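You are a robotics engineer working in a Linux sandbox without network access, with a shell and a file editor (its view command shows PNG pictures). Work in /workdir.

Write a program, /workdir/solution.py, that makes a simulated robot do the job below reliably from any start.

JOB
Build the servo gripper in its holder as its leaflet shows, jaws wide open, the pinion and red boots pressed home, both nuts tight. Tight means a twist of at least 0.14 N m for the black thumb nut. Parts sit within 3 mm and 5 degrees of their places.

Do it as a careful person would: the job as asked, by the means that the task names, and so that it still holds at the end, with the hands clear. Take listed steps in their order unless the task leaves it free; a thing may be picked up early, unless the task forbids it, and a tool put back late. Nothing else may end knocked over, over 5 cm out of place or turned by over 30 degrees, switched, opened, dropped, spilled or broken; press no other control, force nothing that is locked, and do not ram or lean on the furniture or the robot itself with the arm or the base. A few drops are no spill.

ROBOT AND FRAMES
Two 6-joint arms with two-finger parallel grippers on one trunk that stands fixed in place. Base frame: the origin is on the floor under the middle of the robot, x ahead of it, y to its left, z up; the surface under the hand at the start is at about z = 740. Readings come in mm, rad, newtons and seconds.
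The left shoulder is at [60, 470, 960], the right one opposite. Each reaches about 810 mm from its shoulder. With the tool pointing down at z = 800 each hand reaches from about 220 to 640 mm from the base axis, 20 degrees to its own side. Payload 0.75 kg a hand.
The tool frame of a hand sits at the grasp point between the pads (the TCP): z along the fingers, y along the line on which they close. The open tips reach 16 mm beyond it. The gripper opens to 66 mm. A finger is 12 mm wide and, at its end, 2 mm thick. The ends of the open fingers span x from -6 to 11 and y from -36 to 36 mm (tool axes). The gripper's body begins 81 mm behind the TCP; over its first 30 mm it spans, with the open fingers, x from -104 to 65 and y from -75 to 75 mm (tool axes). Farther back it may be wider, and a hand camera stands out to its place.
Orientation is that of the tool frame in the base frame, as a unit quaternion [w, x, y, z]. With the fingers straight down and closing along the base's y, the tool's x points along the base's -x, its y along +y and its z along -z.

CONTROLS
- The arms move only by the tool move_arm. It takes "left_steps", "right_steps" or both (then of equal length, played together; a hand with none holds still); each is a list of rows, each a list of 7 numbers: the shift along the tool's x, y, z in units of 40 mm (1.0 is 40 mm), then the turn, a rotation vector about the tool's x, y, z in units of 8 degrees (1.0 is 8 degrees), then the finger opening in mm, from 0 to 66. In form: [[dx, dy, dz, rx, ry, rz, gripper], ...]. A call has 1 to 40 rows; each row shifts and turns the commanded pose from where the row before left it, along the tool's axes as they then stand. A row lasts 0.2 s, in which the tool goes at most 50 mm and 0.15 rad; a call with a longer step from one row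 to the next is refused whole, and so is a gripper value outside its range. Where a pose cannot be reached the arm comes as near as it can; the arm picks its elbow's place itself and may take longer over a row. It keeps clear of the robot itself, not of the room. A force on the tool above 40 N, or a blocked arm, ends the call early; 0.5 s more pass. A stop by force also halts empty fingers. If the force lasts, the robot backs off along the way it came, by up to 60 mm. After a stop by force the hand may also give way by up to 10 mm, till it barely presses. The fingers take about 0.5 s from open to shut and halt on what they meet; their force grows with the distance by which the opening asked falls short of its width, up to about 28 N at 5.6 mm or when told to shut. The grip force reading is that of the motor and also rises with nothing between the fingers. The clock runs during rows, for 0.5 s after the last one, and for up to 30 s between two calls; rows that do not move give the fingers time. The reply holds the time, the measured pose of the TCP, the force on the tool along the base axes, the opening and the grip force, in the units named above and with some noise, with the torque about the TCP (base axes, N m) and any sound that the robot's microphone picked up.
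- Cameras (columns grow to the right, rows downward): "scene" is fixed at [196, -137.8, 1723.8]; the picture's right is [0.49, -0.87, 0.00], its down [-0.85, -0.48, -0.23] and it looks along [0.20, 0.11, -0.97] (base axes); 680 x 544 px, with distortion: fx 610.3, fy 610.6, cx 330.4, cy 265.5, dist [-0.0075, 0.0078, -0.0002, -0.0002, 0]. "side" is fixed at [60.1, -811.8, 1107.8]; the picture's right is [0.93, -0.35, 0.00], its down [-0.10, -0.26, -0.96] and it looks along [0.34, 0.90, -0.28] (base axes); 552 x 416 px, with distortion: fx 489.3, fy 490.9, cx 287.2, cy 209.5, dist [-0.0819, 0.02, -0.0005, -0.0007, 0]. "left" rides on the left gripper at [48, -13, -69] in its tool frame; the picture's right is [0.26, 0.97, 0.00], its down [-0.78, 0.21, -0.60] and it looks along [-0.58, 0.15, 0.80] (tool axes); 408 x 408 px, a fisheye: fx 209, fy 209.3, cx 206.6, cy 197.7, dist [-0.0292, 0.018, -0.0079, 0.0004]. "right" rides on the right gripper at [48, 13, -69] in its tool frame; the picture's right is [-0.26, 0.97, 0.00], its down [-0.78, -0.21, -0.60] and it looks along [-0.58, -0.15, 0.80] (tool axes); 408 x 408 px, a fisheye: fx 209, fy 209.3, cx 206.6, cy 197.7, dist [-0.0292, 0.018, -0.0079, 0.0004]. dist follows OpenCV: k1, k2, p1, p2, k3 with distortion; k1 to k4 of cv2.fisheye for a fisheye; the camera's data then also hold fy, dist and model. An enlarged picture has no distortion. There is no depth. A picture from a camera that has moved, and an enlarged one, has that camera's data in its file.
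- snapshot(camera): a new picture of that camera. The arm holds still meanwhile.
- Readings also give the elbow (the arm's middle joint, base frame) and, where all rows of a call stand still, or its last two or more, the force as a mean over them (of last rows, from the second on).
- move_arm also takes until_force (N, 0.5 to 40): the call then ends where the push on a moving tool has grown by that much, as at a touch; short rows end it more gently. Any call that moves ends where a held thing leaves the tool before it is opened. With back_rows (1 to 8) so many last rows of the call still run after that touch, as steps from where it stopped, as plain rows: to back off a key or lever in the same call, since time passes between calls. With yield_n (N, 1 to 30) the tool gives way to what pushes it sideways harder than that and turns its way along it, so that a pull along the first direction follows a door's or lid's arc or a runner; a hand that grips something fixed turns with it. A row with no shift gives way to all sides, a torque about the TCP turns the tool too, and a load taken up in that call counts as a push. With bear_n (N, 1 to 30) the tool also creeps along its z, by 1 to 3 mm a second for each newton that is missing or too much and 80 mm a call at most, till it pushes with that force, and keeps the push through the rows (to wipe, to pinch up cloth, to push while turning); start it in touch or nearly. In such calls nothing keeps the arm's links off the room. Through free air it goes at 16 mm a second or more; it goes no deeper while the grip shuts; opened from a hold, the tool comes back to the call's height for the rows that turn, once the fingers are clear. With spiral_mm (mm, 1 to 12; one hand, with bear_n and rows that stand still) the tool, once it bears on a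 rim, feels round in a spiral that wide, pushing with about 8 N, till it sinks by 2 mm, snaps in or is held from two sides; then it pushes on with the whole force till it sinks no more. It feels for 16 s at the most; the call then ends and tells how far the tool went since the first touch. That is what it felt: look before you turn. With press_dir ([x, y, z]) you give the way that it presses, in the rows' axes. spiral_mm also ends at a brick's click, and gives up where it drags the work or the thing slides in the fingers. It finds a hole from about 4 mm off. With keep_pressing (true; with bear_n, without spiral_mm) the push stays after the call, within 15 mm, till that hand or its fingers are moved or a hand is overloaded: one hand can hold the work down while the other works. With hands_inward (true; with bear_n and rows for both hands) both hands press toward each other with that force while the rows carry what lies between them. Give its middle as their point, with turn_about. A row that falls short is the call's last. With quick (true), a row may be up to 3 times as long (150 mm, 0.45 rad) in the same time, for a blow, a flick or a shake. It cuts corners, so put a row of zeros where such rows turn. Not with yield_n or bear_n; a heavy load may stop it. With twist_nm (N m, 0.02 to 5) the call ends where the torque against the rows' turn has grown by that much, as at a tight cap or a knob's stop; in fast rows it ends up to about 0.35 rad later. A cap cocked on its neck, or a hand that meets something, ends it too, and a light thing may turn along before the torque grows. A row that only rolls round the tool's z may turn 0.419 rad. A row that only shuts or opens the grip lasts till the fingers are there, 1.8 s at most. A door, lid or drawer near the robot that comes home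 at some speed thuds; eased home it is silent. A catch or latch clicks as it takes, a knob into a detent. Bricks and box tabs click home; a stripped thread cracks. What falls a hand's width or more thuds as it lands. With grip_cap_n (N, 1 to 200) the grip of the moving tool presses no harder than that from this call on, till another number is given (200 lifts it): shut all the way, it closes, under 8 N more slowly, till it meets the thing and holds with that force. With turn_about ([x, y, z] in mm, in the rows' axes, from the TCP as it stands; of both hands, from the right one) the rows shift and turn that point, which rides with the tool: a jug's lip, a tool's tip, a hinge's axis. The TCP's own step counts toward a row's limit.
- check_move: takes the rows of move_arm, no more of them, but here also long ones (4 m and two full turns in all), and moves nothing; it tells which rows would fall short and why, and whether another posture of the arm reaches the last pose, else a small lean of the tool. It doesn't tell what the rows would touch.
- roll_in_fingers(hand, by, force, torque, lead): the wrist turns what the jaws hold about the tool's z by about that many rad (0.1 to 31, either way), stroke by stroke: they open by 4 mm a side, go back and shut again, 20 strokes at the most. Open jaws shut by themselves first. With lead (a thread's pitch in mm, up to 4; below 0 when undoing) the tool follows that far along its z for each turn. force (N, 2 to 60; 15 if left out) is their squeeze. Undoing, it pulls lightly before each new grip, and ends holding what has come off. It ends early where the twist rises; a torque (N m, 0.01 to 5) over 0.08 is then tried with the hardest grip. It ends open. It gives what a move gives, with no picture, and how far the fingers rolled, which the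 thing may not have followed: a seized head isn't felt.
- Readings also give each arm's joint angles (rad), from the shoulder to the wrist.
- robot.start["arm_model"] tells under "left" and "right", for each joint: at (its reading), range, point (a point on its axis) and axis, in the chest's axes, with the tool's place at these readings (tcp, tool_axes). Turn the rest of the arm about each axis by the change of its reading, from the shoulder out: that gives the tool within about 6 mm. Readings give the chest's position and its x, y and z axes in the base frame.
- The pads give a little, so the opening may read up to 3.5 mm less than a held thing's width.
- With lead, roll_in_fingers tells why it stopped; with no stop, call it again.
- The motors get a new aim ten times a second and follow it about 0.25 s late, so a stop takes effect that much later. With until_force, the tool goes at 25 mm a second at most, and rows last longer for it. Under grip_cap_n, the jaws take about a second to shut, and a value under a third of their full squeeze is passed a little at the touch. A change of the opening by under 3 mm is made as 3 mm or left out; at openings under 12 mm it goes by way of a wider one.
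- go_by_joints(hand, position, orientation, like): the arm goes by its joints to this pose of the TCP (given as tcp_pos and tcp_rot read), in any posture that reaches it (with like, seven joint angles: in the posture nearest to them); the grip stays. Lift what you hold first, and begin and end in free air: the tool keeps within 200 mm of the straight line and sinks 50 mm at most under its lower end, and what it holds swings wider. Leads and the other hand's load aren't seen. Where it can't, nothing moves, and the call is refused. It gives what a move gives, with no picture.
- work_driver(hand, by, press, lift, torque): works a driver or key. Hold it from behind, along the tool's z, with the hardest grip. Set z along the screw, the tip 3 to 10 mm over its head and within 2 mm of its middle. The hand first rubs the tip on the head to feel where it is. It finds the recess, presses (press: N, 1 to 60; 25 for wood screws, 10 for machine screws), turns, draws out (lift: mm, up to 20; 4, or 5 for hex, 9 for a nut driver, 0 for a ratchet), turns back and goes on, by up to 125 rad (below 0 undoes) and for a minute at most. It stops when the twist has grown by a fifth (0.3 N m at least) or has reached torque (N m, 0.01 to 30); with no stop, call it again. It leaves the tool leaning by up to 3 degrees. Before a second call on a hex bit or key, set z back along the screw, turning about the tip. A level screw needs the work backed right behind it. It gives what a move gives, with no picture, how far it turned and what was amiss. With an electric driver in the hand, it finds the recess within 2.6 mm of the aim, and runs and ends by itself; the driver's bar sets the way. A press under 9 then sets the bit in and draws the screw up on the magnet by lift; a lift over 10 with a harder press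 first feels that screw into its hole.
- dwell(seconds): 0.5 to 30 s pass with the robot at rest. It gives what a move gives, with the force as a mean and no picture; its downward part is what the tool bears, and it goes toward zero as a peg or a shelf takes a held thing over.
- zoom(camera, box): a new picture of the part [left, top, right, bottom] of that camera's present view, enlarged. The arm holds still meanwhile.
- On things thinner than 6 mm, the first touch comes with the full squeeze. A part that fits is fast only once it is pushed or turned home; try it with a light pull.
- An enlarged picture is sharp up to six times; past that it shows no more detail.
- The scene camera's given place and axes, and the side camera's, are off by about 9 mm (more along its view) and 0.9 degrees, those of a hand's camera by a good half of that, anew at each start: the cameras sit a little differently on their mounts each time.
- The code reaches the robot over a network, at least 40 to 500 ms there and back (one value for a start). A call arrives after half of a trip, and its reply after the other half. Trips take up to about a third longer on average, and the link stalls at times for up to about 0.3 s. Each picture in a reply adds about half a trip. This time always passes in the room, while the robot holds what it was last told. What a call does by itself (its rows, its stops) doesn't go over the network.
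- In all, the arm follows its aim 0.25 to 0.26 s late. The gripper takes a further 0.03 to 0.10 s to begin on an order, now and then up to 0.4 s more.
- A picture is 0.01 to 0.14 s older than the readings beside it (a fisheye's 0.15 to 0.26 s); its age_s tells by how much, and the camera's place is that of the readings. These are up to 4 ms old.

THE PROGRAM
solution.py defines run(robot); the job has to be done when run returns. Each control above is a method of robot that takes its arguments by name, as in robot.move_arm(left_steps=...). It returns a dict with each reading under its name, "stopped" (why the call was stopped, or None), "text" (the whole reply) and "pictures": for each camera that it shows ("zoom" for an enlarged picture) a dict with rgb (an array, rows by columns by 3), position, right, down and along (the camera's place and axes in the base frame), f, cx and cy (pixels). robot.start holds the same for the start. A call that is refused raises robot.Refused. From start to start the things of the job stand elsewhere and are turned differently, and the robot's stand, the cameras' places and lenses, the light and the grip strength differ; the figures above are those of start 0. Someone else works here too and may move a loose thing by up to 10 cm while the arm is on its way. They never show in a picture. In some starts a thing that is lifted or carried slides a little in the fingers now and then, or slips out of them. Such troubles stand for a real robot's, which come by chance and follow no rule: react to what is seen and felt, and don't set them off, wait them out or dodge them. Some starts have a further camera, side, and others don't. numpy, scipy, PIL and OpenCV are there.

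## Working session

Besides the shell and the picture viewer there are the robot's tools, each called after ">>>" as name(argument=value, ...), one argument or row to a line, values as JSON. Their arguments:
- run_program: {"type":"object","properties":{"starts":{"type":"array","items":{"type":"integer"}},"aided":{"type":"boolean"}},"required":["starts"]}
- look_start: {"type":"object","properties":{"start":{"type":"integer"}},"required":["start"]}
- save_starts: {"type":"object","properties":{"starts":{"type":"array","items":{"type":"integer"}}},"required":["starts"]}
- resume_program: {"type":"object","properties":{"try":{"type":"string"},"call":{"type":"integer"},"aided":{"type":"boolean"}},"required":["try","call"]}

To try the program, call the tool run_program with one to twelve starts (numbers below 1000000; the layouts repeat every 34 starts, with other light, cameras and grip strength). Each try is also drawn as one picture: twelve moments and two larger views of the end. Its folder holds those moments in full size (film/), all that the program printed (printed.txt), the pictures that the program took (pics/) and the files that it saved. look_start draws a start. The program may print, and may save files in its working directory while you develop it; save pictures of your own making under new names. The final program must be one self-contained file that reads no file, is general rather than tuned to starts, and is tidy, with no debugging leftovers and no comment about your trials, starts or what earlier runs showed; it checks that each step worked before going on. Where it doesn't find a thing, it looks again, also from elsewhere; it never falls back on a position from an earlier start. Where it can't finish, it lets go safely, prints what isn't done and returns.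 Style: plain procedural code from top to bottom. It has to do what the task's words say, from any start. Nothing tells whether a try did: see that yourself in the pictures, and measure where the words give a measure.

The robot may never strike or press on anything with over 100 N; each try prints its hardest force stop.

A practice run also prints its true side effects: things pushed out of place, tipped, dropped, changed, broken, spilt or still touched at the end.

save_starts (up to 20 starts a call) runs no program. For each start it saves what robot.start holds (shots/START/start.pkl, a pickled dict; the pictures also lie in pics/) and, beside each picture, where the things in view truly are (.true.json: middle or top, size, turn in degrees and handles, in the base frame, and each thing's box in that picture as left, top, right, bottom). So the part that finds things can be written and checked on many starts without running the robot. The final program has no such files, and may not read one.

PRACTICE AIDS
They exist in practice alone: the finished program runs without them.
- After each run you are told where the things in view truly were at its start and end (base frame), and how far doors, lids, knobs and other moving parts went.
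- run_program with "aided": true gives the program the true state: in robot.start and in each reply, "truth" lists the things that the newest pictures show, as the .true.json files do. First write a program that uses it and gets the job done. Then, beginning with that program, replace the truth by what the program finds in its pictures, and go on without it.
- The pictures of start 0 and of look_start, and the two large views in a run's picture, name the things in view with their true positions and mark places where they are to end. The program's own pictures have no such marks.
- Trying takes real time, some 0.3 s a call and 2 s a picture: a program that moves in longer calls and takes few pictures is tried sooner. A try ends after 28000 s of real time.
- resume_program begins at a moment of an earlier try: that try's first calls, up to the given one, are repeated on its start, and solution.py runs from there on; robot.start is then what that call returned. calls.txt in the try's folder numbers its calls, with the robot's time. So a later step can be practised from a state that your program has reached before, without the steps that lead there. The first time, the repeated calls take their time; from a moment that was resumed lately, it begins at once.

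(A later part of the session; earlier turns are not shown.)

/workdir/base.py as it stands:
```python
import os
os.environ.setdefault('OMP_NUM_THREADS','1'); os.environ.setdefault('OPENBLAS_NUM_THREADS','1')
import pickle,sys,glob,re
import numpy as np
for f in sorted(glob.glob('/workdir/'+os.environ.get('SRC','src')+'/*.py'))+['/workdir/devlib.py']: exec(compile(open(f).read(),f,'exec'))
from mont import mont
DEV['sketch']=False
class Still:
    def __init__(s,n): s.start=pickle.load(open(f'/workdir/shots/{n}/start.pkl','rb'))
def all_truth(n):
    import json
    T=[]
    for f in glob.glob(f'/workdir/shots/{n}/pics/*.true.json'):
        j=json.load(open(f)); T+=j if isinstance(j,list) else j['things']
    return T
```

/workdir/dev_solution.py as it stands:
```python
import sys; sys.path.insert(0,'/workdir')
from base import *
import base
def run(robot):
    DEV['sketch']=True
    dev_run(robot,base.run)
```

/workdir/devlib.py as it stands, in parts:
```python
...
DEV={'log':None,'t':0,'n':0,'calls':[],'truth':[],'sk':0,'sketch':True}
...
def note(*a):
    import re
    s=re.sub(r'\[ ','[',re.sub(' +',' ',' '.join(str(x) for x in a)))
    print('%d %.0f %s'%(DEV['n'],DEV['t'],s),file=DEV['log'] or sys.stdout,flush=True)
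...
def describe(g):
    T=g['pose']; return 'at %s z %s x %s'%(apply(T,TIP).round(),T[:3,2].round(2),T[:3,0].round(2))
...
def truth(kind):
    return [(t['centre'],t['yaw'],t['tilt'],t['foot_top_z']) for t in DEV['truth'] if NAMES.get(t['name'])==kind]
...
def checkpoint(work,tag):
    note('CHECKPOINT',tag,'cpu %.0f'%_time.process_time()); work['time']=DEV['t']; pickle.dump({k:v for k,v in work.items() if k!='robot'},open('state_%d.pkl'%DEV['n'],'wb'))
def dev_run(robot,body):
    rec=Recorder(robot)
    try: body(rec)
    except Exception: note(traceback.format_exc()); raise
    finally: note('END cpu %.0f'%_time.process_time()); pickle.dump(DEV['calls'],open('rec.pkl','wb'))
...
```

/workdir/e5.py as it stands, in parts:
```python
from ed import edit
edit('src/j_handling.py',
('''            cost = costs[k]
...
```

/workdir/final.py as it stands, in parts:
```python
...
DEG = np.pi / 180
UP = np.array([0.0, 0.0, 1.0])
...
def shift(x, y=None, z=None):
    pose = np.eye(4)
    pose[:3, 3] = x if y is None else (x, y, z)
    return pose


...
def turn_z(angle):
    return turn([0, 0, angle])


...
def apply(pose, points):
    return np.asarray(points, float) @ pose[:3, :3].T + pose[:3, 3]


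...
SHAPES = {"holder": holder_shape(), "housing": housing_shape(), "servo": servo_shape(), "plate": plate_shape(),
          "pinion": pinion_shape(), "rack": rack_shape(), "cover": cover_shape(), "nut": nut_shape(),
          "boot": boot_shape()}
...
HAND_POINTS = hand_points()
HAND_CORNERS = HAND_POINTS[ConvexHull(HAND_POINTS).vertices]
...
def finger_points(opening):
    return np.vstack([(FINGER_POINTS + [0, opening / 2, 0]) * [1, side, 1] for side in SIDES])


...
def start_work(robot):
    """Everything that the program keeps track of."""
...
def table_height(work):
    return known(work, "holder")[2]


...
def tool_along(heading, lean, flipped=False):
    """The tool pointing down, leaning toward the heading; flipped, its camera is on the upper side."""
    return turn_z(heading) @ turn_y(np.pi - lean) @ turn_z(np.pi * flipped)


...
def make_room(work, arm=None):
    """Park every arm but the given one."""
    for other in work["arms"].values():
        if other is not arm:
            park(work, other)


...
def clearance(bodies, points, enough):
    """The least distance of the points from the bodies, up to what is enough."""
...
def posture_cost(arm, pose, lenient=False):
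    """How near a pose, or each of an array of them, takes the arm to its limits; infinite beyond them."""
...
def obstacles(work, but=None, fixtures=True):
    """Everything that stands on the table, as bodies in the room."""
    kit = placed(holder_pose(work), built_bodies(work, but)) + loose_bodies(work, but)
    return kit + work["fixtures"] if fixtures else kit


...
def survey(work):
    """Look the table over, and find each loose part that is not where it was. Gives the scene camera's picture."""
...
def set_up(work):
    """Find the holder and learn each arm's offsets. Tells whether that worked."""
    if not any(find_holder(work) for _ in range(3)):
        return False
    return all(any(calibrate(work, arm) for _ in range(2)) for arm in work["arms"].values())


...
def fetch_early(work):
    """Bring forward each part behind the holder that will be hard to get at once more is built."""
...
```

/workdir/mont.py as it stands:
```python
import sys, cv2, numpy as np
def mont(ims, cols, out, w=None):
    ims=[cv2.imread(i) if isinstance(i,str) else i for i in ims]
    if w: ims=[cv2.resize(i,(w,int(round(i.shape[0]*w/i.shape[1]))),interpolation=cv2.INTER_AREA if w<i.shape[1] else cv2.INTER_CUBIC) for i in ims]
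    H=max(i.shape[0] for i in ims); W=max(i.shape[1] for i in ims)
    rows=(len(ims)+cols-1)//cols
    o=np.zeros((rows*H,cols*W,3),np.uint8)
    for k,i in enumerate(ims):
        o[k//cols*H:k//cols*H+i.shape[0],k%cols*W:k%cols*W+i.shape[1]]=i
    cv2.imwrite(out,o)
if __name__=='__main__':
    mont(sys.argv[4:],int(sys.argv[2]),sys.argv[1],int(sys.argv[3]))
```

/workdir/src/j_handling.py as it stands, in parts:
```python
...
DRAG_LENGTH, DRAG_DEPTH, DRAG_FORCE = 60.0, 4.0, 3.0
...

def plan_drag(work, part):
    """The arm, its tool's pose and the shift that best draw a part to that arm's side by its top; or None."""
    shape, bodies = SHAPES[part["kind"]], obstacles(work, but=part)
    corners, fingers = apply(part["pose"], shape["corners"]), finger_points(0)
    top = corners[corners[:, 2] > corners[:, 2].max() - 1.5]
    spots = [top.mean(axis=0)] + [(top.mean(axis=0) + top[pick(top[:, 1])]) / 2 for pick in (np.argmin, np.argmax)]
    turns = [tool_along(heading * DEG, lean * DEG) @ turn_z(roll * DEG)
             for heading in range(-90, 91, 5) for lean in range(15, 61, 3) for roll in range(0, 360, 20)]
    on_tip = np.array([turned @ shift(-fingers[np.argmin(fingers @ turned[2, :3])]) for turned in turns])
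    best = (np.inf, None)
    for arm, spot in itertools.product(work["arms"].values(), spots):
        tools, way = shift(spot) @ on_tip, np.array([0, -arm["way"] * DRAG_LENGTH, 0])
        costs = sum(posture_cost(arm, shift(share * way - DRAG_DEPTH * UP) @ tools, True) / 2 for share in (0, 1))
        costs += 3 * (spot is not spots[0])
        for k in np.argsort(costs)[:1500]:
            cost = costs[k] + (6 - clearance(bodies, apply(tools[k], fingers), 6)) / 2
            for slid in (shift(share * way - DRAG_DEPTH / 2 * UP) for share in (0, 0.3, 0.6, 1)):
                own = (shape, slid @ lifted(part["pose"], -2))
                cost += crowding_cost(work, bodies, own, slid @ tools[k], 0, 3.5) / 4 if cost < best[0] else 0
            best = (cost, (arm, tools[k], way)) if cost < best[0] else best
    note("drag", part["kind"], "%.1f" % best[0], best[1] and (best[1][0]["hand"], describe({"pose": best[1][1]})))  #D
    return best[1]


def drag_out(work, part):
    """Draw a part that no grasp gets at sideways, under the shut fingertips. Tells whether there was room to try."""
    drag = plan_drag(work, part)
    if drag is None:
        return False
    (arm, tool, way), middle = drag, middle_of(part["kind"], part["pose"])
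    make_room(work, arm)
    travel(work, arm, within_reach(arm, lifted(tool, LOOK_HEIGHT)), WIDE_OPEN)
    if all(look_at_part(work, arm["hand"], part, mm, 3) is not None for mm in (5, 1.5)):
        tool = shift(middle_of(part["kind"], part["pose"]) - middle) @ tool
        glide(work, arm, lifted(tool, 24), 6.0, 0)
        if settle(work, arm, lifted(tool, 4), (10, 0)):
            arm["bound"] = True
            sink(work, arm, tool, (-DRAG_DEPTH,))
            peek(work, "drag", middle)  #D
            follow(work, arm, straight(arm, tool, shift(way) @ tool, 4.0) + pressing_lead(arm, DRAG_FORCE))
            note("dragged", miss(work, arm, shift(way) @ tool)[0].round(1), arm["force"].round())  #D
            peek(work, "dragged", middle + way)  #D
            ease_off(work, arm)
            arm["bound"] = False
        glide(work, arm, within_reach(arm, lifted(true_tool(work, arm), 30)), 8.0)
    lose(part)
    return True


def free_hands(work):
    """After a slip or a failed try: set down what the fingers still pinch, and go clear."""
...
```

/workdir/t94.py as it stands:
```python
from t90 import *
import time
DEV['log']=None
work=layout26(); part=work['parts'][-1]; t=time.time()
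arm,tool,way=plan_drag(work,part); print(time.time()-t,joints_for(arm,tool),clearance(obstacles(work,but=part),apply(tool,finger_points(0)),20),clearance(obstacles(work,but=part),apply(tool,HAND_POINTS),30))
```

```bash
cd /workdir && python3 - <<'EOF'
import re
s=open('src/j_handling.py').read()
a=s.index('def plan_drag'); b=s.index('def drag_out')
new='''def plan_drag(work, part):
    """The arm, its tool's pose and the shift that best draw a part to that arm's side by its top; or None."""
    bodies, fingers = obstacles(work, but=part), finger_points(0)
    corners = apply(part["pose"], SHAPES[part["kind"]]["corners"])
    top = corners[corners[:, 2] > corners[:, 2].max() - 1.5].mean(axis=0)
    turns = [tool_along(heading * DEG, lean * DEG) @ turn_z(roll * DEG)
             for heading in range(-90, 91, 5) for lean in range(15, 61, 3) for roll in range(0, 360, 20)]
    tools = np.array([shift(top) @ turned @ shift(-fingers[np.argmin(fingers @ turned[2, :3])]) for turned in turns])
    tools = tools[(tools[:, 2, :3] @ HAND_CORNERS.T + tools[:, 2, 3:]).min(axis=1) > table_height(work) + 14]
    best = (np.inf, None)
    for arm in work["arms"].values():
        way = np.array([0, -arm["way"] * DRAG_LENGTH, 0])
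        costs = sum(posture_cost(arm, shift(end - DRAG_DEPTH * UP) @ tools, True) for end in (0 * way, way))
        for k in np.argsort(costs):
            if costs[k] >= best[0]:
                break
            along = [shift(share * way - DRAG_DEPTH / 2 * UP) @ tools[k] for share in (0, 0.3, 0.6, 1)]
            finger_room, hand_room = (clearance(bodies, np.vstack([apply(pose, points) for pose in along]), enough)
                                      for points, enough in ((fingers, 6), (HAND_POINTS, 18)))
            cost = costs[k] + ((6 - finger_room) / 2) ** 2 + ((18 - hand_room) / 5) ** 2
            if finger_room > 1 and hand_room > 3.5 and cost < best[0]:
                best = (cost, (arm, tools[k], way))
    note("drag", part["kind"], "%.1f" % best[0], best[1] and (best[1][0]["hand"], describe({"pose": best[1][1]})))  #D
    return best[1]


'''
open('src/j_handling.py','w').write(s[:a]+new+s[b:])
EOF
python3 t94.py && python3 build.py && python3 lint.py; grep -n "def peek" -A22 devlib.py; grep -n "def dev_run" -A30 devlib.py
```

```text
0 0 drag nut 6.4 ('left', 'at [632. 18. 756.] z [0.45 -0.54 -0.71] x [0.83 0.54 0.12]')
1.4304485321044922 [ 0.62  1.18  0.76  0.41  0.46 -2.29] 5.974478984713414 12.817617705689491
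2814 lines; over 120: 0
unused top []
35:def peek(work,tag,point=None,size=45):
36-    """pictures for my own eyes"""
37-    p=apply(holder_pose(work),[0,0,65]) if point is None else point
38-    for cam in('side',):
39-        if cam in work['lenses']: sketch(take_view(work,cam,p+size*np.vstack([np.eye(3),-np.eye(3)]),0),'peek '+tag)
40-class Recorder:
41-    def __init__(s,robot): s.r=robot; s.start=robot.start; s.Refused=robot.Refused; DEV['truth']=robot.start.get('truth',[]); DEV['log']=open('log.txt','w'); DEV['calls'].append(('start',{},s.slim(robot.start)))
42-    def slim(s,r): return dict(r,pictures={k:{a:b for a,b in p.items() if a!='rgb'} for k,p in (r.get('pictures') or {}).items()})
43-    def __getattr__(s,name):
44-        def call(**kw):
45-            r=getattr(s.r,name)(**kw); DEV['n']+=1; DEV['t']=r.get('time',DEV['t']); DEV['truth']=r.get('truth',DEV['truth'])
46-            DEV['calls'].append((name,kw,s.slim(r))); DEV['last']=r
47-            extra=[l for l in r['text'].split('\n') if not l.startswith(('stops so far','left_','right_','chest','time','left joints','right joints'))] if 'time' in r else []
48-            if extra: note('TEXT',' / '.join(extra)[:260])
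49-            return r
50-        return call
51-def checkpoint(work,tag):
52-    note('CHECKPOINT',tag,'cpu %.0f'%_time.process_time()); work['time']=DEV['t']; pickle.dump({k:v for k,v in work.items() if k!='robot'},open('state_%d.pkl'%DEV['n'],'wb'))
53-def dev_run(robot,body):
54-    rec=Recorder(robot)
55-    try: body(rec)
56-    except Exception: note(traceback.format_exc()); raise
57-    finally: note('END cpu %.0f'%_time.process_time()); pickle.dump(DEV['calls'],open('rec.pkl','wb'))
53:def dev_run(robot,body):
54-    rec=Recorder(robot)
55-    try: body(rec)
56-    except Exception: note(traceback.format_exc()); raise
57-    finally: note('END cpu %.0f'%_time.process_time()); pickle.dump(DEV['calls'],open('rec.pkl','wb'))
58-def survey_truth(work,T):
59-    t=[t for t in T if t['name']=='gripper housing'][0]
60-    work['estimate'][:4]=[*t['centre'][:2],740,t['yaw']*DEG]; work['doubt'][:4,:4]=np.diag([16,16,4,.0005])
61-    seen=set()
62-    for t in T:
63-        k=NAMES.get(t['name']); key=(k,tuple(t['centre']))
64-        if k and k!='holder' and key not in seen: seen.add(key); work['parts'].append(dict(kind=k,state='loose',failed=[],pose=true_pose(k,t['centre'],t['yaw'])))
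65-    hx,hy=work['estimate'][:2]
66-    a=np.array([[hx+168,y,740] for y in(hy-260,hy+260)]+[[hx+256,y,z] for y in(hy-260,hy+260) for z in(740,1010)])
67-    work['fixtures']=[(make_shape([{'corners':a,'edges':segment(a[0],a[1])}]),np.eye(4))]
68-
69-def check_survey(work,T):
70-    for p in work['parts']:
71-        if p['state']!='loose': continue
72-        if p['pose'] is None: note('SURVEY',p['kind'],'MISSING'); continue
73-        c=[true_pose(p['kind'],t['centre'],t['yaw']) for t in T if NAMES.get(t['name'])==p['kind']]
74-        if not c: continue
75-        m=centre_of(p['kind']); t=min(c,key=lambda t:np.linalg.norm(apply(t,m)-apply(p['pose'],m)))
76-        note('SURVEY',p['kind'],(apply(p['pose'],m)-apply(t,m)).round(1),round(wrap(yaw_of(p['pose']@inverse(t)),2*np.pi/(1 if p['kind']=='boot' else SYMMETRY[p['kind']]))/DEG,1))
77-
78-def resumed(robot,folder,n):
79-    work=pickle.load(open('/workdir/runs/%s/state_%d.pkl'%(folder,n),'rb')); work['robot']=robot; DEV['n']=n; work.setdefault('heard','')
80-    for a in work['arms'].values(): take_readings(a,robot.start)
81-    return work
82-def begin(robot):
83-    """fresh start, or the checkpoint whose readings match"""
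```

```bash
cd /workdir && cat > solution.py <<'EOF'
import sys; sys.path.insert(0,'/workdir')
from base import *
import base
def body(robot):
    work = start_work(robot)
    work["parts"] = [{"kind": kind, "state": "loose", "pose": None, "last": None, "height": 6.0} for kind, _ in STEPS]
    set_up(work)
    checkpoint(work,'set up')
    for attempt in range(6):
        survey(work)
        note('NUTS',truth('nut'))
        if not fetch_early(work): break
    free_hands(work); make_room(work)
def run(robot):
    DEV['sketch']=True
    dev_run(robot,body)
EOF
```

```text
(no output)
```

>>> run_program(
  starts=[60,94,128,162],
  aided=true,
)

```text
start 60: the program ran to its end; ended at 144 s after 79 calls; force stops 0; side effects: none; picture: runs/044_start60/film.png
truly, at the start (base frame, mm): gripper servo middle [632.0, -167.0, 761.0], turned -170.0 degrees; guide plate middle [522.0, 118.0, 746.0], turned -80.0 degrees; gripper cover middle [432.0, -108.0, 744.0], turned -115.0 degrees; rack jaw middle [320.0, 47.0, 765.0], turned 159.0 degrees; rack jaw middle [336.0, -85.0, 765.0], turned -80.0 degrees; pinion middle [396.0, 16.0, 752.0], turned 86.0 degrees; finger boot middle [345.0, 127.0, 749.0], turned -165.0 degrees; black thumb nut middle [604.0, -99.0, 748.0], turned 170.0 degrees; finger boot middle [338.0, -169.0, 749.0], turned -139.0 degrees; black thumb nut middle [628.0, 15.0, 748.0], turned -116.0 degrees; battery middle [336.0, -275.0, 747.0], turned -93.0 degrees; battery middle [378.0, -275.0, 747.0], turned -86.0 degrees; yellow gear motor middle [455.0, -275.0, 751.0], turned -90.0 degrees; rover wheel middle [456.0, -355.0, 771.0], turned 0.0 degrees; gripper housing middle [535.0, -5.0, 778.0], turned -90.0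 degrees; bumper middle [353.0, -385.0, 749.0], turned -96.0 degrees
truly, at the end (base frame, mm): gripper servo middle [632.0, -167.0, 761.0], turned -170.0 degrees; guide plate middle [522.0, 118.0, 746.0], turned -80.0 degrees; gripper cover middle [432.0, -108.0, 744.0], turned -115.0 degrees; rack jaw middle [320.0, 47.0, 765.0], turned 159.0 degrees; rack jaw middle [336.0, -85.0, 765.0], turned -80.0 degrees; pinion middle [396.0, 16.0, 752.0], turned 86.0 degrees; finger boot middle [345.0, 127.0, 749.0], turned -165.0 degrees; black thumb nut middle [604.0, -99.0, 748.0], turned 170.0 degrees; finger boot middle [338.0, -169.0, 749.0], turned -139.0 degrees; black thumb nut middle [623.0, 67.0, 748.0], turned -116.0 degrees; spacer sleeve middle [360.0, -470.0, 754.0], turned 90.0 degrees; spacer sleeve middle [366.0, -520.0, 754.0], turned 90.0 degrees; bumper middle [353.0, -385.0, 749.0], turned -96.0 degrees; spacer sleeve middle [360.0, -570.0, 754.0], turned 90.0 degrees; rover wheel middle [456.0, -355.0, 771.0], turned 0.0 degrees; battery middle [336.0, -275.0, 747.0], turned -93.0 degrees

start 94: the program ran to its end; ended at 152 s after 75 calls; force stops 0; side effects: none; picture: runs/044_start94/film.png
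truly, at the start (base frame, mm): gripper servo middle [632.0, -168.0, 761.0], turned -171.0 degrees; guide plate middle [522.0, 118.0, 746.0], turned -80.0 degrees; gripper cover middle [432.0, -109.0, 744.0], turned -115.0 degrees; rack jaw middle [320.0, 47.0, 765.0], turned 159.0 degrees; rack jaw middle [336.0, -85.0, 765.0], turned -80.0 degrees; pinion middle [396.0, 16.0, 752.0], turned 86.0 degrees; finger boot middle [345.0, 127.0, 749.0], turned -165.0 degrees; black thumb nut middle [604.0, -100.0, 748.0], turned 170.0 degrees; finger boot middle [338.0, -169.0, 749.0], turned -139.0 degrees; black thumb nut middle [628.0, 15.0, 748.0], turned -116.0 degrees; rover wheel middle [456.0, -355.0, 771.0], turned 0.0 degrees; yellow gear motor middle [455.0, -275.0, 751.0], turned -90.0 degrees; battery middle [378.0, -275.0, 747.0], turned -86.0 degrees; battery middle [336.0, -275.0, 747.0], turned -93.0 degrees; bumper middle [353.0, -385.0, 749.0], turned -96.0 degrees; controller deck middle [596.0, -296.0, 750.0], turned -93.0 degrees
truly, at the end (base frame, mm): gripper servo middle [632.0, -168.0, 761.0], turned -171.0 degrees; guide plate middle [522.0, 118.0, 746.0], turned -80.0 degrees; gripper cover middle [432.0, -109.0, 744.0], turned -115.0 degrees; rack jaw middle [320.0, 47.0, 765.0], turned 159.0 degrees; rack jaw middle [336.0, -85.0, 765.0], turned -80.0 degrees; pinion middle [396.0, 16.0, 752.0], turned 86.0 degrees; finger boot middle [345.0, 127.0, 749.0], turned -165.0 degrees; black thumb nut middle [604.0, -100.0, 748.0], turned 170.0 degrees; finger boot middle [338.0, -169.0, 749.0], turned -139.0 degrees; black thumb nut middle [624.0, 59.0, 750.0], turned -136.0 degrees; spacer sleeve middle [360.0, -470.0, 754.0], turned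 90.0 degrees; spacer sleeve middle [366.0, -520.0, 754.0], turned 90.0 degrees; bumper middle [353.0, -385.0, 749.0], turned -96.0 degrees; spacer sleeve middle [360.0, -570.0, 754.0], turned 90.0 degrees; rover wheel middle [456.0, -355.0, 771.0], turned 0.0 degrees; battery middle [336.0, -275.0, 747.0], turned -93.0 degrees

start 128: the program ran to its end; ended at 201 s after 105 calls; force stops 0; side effects: none; picture: runs/044_start128/film.png
truly, at the start (base frame, mm): gripper servo middle [632.0, -168.0, 761.0], turned -171.0 degrees; guide plate middle [522.0, 118.0, 746.0], turned -80.0 degrees; gripper cover middle [432.0, -109.0, 744.0], turned -115.0 degrees; rack jaw middle [320.0, 47.0, 765.0], turned 159.0 degrees; rack jaw middle [336.0, -85.0, 765.0], turned -80.0 degrees; pinion middle [396.0, 16.0, 752.0], turned 86.0 degrees; finger boot middle [345.0, 127.0, 749.0], turned -165.0 degrees; black thumb nut middle [604.0, -100.0, 748.0], turned 170.0 degrees; finger boot middle [338.0, -169.0, 749.0], turned -139.0 degrees; black thumb nut middle [628.0, 15.0, 748.0], turned -116.0 degrees; battery middle [378.0, -275.0, 747.0], turned -86.0 degrees; battery middle [336.0, -275.0, 747.0], turned -93.0 degrees; gripper housing middle [535.0, -5.0, 778.0], turned -90.0 degrees; rover wheel middle [456.0, -355.0, 771.0], turned 0.0 degrees; yellow gear motor middle [455.0, -275.0, 751.0], turned -90.0 degrees; bumper middle [353.0, -385.0, 749.0], turned -96.0 degrees
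truly, at the end (base frame, mm): gripper servo middle [632.0, -168.0, 761.0], turned -171.0 degrees; guide plate middle [522.0, 118.0, 746.0], turned -80.0 degrees; gripper cover middle [432.0, -109.0, 744.0], turned -115.0 degrees; rack jaw middle [320.0, 47.0, 765.0], turned 159.0 degrees; rack jaw middle [336.0, -85.0, 765.0], turned -80.0 degrees; pinion middle [396.0, 16.0, 752.0], turned 86.0 degrees; finger boot middle [345.0, 127.0, 749.0], turned -165.0 degrees; black thumb nut middle [604.0, -100.0, 748.0], turned 170.0 degrees; finger boot middle [338.0, -169.0, 749.0], turned -139.0 degrees; black thumb nut middle [637.0, 44.0, 751.0], turned 9.0 degrees; spacer sleeve middle [360.0, -470.0, 754.0], turned 90.0 degrees; spacer sleeve middle [366.0, -520.0, 754.0], turned 90.0 degrees; bumper middle [353.0, -385.0, 749.0], turned -96.0 degrees; spacer sleeve middle [360.0, -570.0, 754.0], turned 90.0 degrees; rover wheel middle [456.0, -355.0, 771.0], turned 0.0 degrees; battery middle [336.0, -275.0, 747.0], turned -93.0 degrees

start 162: the program ran to its end; ended at 133 s after 79 calls; force stops 0; side effects: none; picture: runs/044_start162/film.png
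truly, at the start (base frame, mm): gripper servo middle [632.0, -167.0, 761.0], turned -170.0 degrees; guide plate middle [522.0, 118.0, 746.0], turned -80.0 degrees; gripper cover middle [432.0, -108.0, 744.0], turned -115.0 degrees; rack jaw middle [320.0, 47.0, 765.0], turned 159.0 degrees; rack jaw middle [336.0, -85.0, 765.0], turned -80.0 degrees; pinion middle [396.0, 16.0, 752.0], turned 86.0 degrees; finger boot middle [345.0, 127.0, 749.0], turned -165.0 degrees; black thumb nut middle [604.0, -99.0, 748.0], turned 170.0 degrees; finger boot middle [338.0, -169.0, 749.0], turned -139.0 degrees; black thumb nut middle [628.0, 15.0, 748.0], turned -116.0 degrees; battery middle [336.0, -275.0, 747.0], turned -93.0 degrees; battery middle [378.0, -275.0, 747.0], turned -86.0 degrees; yellow gear motor middle [455.0, -275.0, 751.0], turned -90.0 degrees; rover wheel middle [456.0, -355.0, 771.0], turned 0.0 degrees; bumper middle [353.0, -385.0, 749.0], turned -96.0 degrees; gripper housing middle [535.0, -5.0, 778.0], turned -90.0 degrees
truly, at the end (base frame, mm): gripper servo middle [632.0, -167.0, 761.0], turned -170.0 degrees; guide plate middle [522.0, 118.0, 746.0], turned -80.0 degrees; gripper cover middle [432.0, -108.0, 744.0], turned -115.0 degrees; rack jaw middle [320.0, 47.0, 765.0], turned 159.0 degrees; rack jaw middle [336.0, -85.0, 765.0], turned -80.0 degrees; pinion middle [396.0, 16.0, 752.0], turned 86.0 degrees; finger boot middle [345.0, 127.0, 749.0], turned -165.0 degrees; black thumb nut middle [604.0, -99.0, 748.0], turned 170.0 degrees; finger boot middle [338.0, -169.0, 749.0], turned -139.0 degrees; black thumb nut middle [623.0, 69.0, 748.0], turned -116.0 degrees; spacer sleeve middle [360.0, -470.0, 754.0], turned 90.0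 degrees; spacer sleeve middle [366.0, -520.0, 754.0], turned 90.0 degrees; bumper middle [353.0, -385.0, 749.0], turned -96.0 degrees; spacer sleeve middle [360.0, -570.0, 754.0], turned 90.0 degrees; rover wheel middle [456.0, -355.0, 771.0], turned 0.0 degrees; battery middle [336.0, -275.0, 747.0], turned -93.0 degrees
```

```bash
cd /workdir; for s in 60 94 128 162; do echo == $s; grep -E "NUTS|drag|later|plan|sink|settle|FAILED|TEXT|Error|SHORT" runs/044_start$s/log.txt | cut -c1-210 | tail -42; done; ls runs/044_start128 | head -60
```

```text
== 60
20 46 TRAVEL SHORT None (array([-2.52, 0.12, 13.72]), array([0.02, -0.01, 0.01]))
59 111 NUTS [([604.0, -99.0, 748.0], 170.0, 0, [740.0, 756.0]), ([628.0, 15.0, 748.0], -116.0, 0, [740.0, 756.0])]
59 111 later servo (99, -162) 0.3
59 111 later plate (-14, 123) 0.0
59 111 later nut (70, -94) 0.9
59 111 later nut (92, 21) inf
59 111 plan nut part inf seat 0.4 direct inf best inf left build at [0. 0. 8.] z [0. 0. -1.] x [-1. 0. -0.] None
59 111 drag nut 3.6 ('left', 'at [624. 21. 758.] z [0.41 -0.58 -0.71] x [0.22 0.81 -0.54]')
64 125 sink 10 [-1.1 0.3 -1. ] [-7. 4. 3.]
65 127 sink 0 [1.2 -0.1 3.5] [-14. 9. 6.]
66 127 settle [-1.4 0.3 -1.1] [-3. 2. -4.]
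67 128 sink -4.0 [-1.4 2. -4.4] [-12. 9. 8.]
69 133 dragged [4.3 5.9 -0.2] [13. -8. -5.]
79 142 NUTS [([604.0, -99.0, 748.0], 170.0, 0, [740.0, 756.0]), ([623.0, 67.0, 748.0], -116.0, 0, [740.0, 756.0])]
79 142 later servo (99, -162) 0.3
79 142 later plate (-14, 123) 0.0
79 142 later nut (70, -94) 0.9
79 142 later nut (88, 73) 1.6
== 94
6 16 TRAVEL SHORT None (array([1.34, 0.07, 13.73]), array([-0.02, -0.02, 0. ]))
20 49 TRAVEL SHORT None (array([2.56, 0.86, 14.59]), array([0.02, -0.01, -0. ]))
48 98 TRAVEL SHORT None (array([-1.87, 5.41, 10.63]), array([0.03, -0.01, 0.01]))
57 118 NUTS [([604.0, -100.0, 748.0], 170.0, 0, [740.0, 756.0]), ([628.0, 15.0, 748.0], -116.0, 0, [740.0, 756.0])]
57 118 later servo (99, -162) 0.3
57 118 later plate (-14, 123) 0.0
57 118 later nut (70, -94) 0.9
57 118 later nut (93, 21) inf
57 118 plan nut part inf seat 0.4 direct inf best inf left build at [0. 0. 8.] z [0. 0. -1.] x [-1. 0. -0.] None
57 118 drag nut 3.7 ('left', 'at [626. 18. 758.] z [0.41 -0.58 -0.71] x [-0.22 -0.81 0.54]')
62 132 sink 10 [-0.3 1.2 -2.3] [-2. 1. 4.]
63 134 sink 0 [-0.9 0.6 -1.6] [0. -0. 3.]
64 135 sink -4.0 [-1.4 1.5 -6. ] [-2. 1. 7.]
66 140 dragged [3.3 0.1 7. ] [14. -6. -8.]
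75 149 NUTS [([604.0, -100.0, 748.0], 170.0, 0, [740.0, 756.0]), ([624.0, 59.0, 750.0], -136.0, 54, [734.0, 767.0])]
75 149 later servo (98, -162) 0.3
75 149 later plate (-15, 122) 0.0
75 149 later nut (69, -94) 0.9
75 149 later nut (89, 66) 2.3
== 128
6 16 TRAVEL SHORT None (array([1.49, -0.79, 14.96]), array([-0.02, -0.01, 0. ]))
20 46 TRAVEL SHORT None (array([-2.01, 3.11, 17.23]), array([0.02, -0.02, 0.01]))
62 111 NUTS [([604.0, -100.0, 748.0], 170.0, 0, [740.0, 756.0]), ([628.0, 15.0, 748.0], -116.0, 0, [740.0, 756.0])]
62 111 later servo (96, -163) 0.3
62 111 later plate (-12, 123) 0.0
62 111 later nut (68, -95) 0.9
62 111 later nut (93, 19) inf
62 111 plan nut part inf seat 0.4 direct inf best inf left build at [0. 0. 8.] z [0. 0. -1.] x [-1. 0. -0.] None
62 111 drag nut 4.3 ('left', 'at [626. 10. 758.] z [0.37 -0.64 -0.67] x [-0.3 -0.77 0.57]')
67 125 sink 10 [2.2 -0.9 4.1] [-9. 5. 5.]
68 126 sink 0 [-0.5 -0.2 -0.6] [-5. 3. 4.]
69 127 sink -4.0 [-2.4 0.5 -6.1] [-10. 6. 10.]
71 131 dragged [3.5 -0.9 7.1] [15. -7. -10.]
80 147 TRAVEL SHORT None (array([0.78, -2.18, 14.86]), array([-0.02, -0.02, -0. ]))
83 151 NUTS [([604.0, -100.0, 748.0], 170.0, 0, [740.0, 756.0]), ([626.0, 24.0, 750.0], -133.0, 54, [734.0, 767.0])]
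83 151 later servo (96, -163) 0.3
83 151 later plate (-13, 123) 0.0
83 151 later nut (68, -95) 0.9
83 151 later nut (92, 28) inf
83 151 plan nut part inf seat 0.4 direct inf best inf left build at [0. 0. 8.] z [0. 0. -1.] x [-1. 0. -0.] None
83 151 drag nut 1.1 ('left', 'at [626. 19. 766.] z [0.39 -0.67 -0.63] x [0.32 0.74 -0.6 ]')
88 165 sink 10 [0.5 0.4 -1.1] [-9. 6. 5.]
89 167 sink 0 [0.4 0.4 0.8] [-8. 5. 6.]
90 168 sink -4.0 [-0.4 2.1 -3.1] [-12. 7. 8.]
92 172 dragged [4. -0.9 8.7] [14. -6. -9.]
101 188 TRAVEL SHORT None (array([1. , -0.58, 12.87]), array([-0.01, -0.02, -0. ]))
104 192 NUTS [([604.0, -100.0, 748.0], 170.0, 0, [740.0, 756.0]), ([637.0, 44.0, 751.0], 9.0, 90, [736.0, 765.0])]
104 192 later servo (96, -163) 0.3
104 192 later plate (-13, 123) 0.0
104 192 later nut (68, -95) 0.9
104 192 later nut (102, 49) 5.3
== 162
6 15 TRAVEL SHORT None (array([1.8 , -4.19, 12.92]), array([-0.02, -0.02, -0. ]))
20 44 TRAVEL SHORT None (array([1.93, 0.16, 14.79]), array([0.02, -0.01, 0. ]))
60 104 NUTS [([604.0, -99.0, 748.0], 170.0, 0, [740.0, 756.0]), ([628.0, 15.0, 748.0], -116.0, 0, [740.0, 756.0])]
60 104 later servo (99, -161) 0.3
60 104 later plate (-15, 123) 0.0
60 104 later nut (70, -94) 0.9
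60 104 later nut (92, 21) inf
60 104 plan nut part inf seat 0.4 direct inf best inf left build at [0. 0. 8.] z [0. 0. -1.] x [-1. 0. -0.] None
60 104 drag nut 3.7 ('left', 'at [626. 17. 758.] z [0.41 -0.58 -0.71] x [0.22 0.81 -0.54]')
65 116 sink 10 [-0.8 0.7 -0.2] [-17. 10. 5.]
66 118 sink 0 [-0.5 0.5 -0.2] [-2. 2. 3.]
67 119 sink -4.0 [-1.3 1. -4.6] [-12. 8. 7.]
69 123 dragged [4.4 5.2 -1.1] [13. -8. -5.]
79 131 NUTS [([604.0, -99.0, 748.0], 170.0, 0, [740.0, 756.0]), ([623.0, 69.0, 748.0], -116.0, 0, [740.0, 756.0])]
79 131 later servo (99, -161) 0.3
79 131 later plate (-15, 123) 0.0
79 131 later nut (69, -93) 0.9
79 131 later nut (87, 75) 1.6
calls.txt
dbg
film
film.png
log.txt
pics
printed.txt
rec.pkl
solution.py
state_32.pkl
```

```bash
cd /workdir && cp dev_solution.py solution.py && rm -rf src_045 && cp -r src src_045
```

```text
(no output)
```

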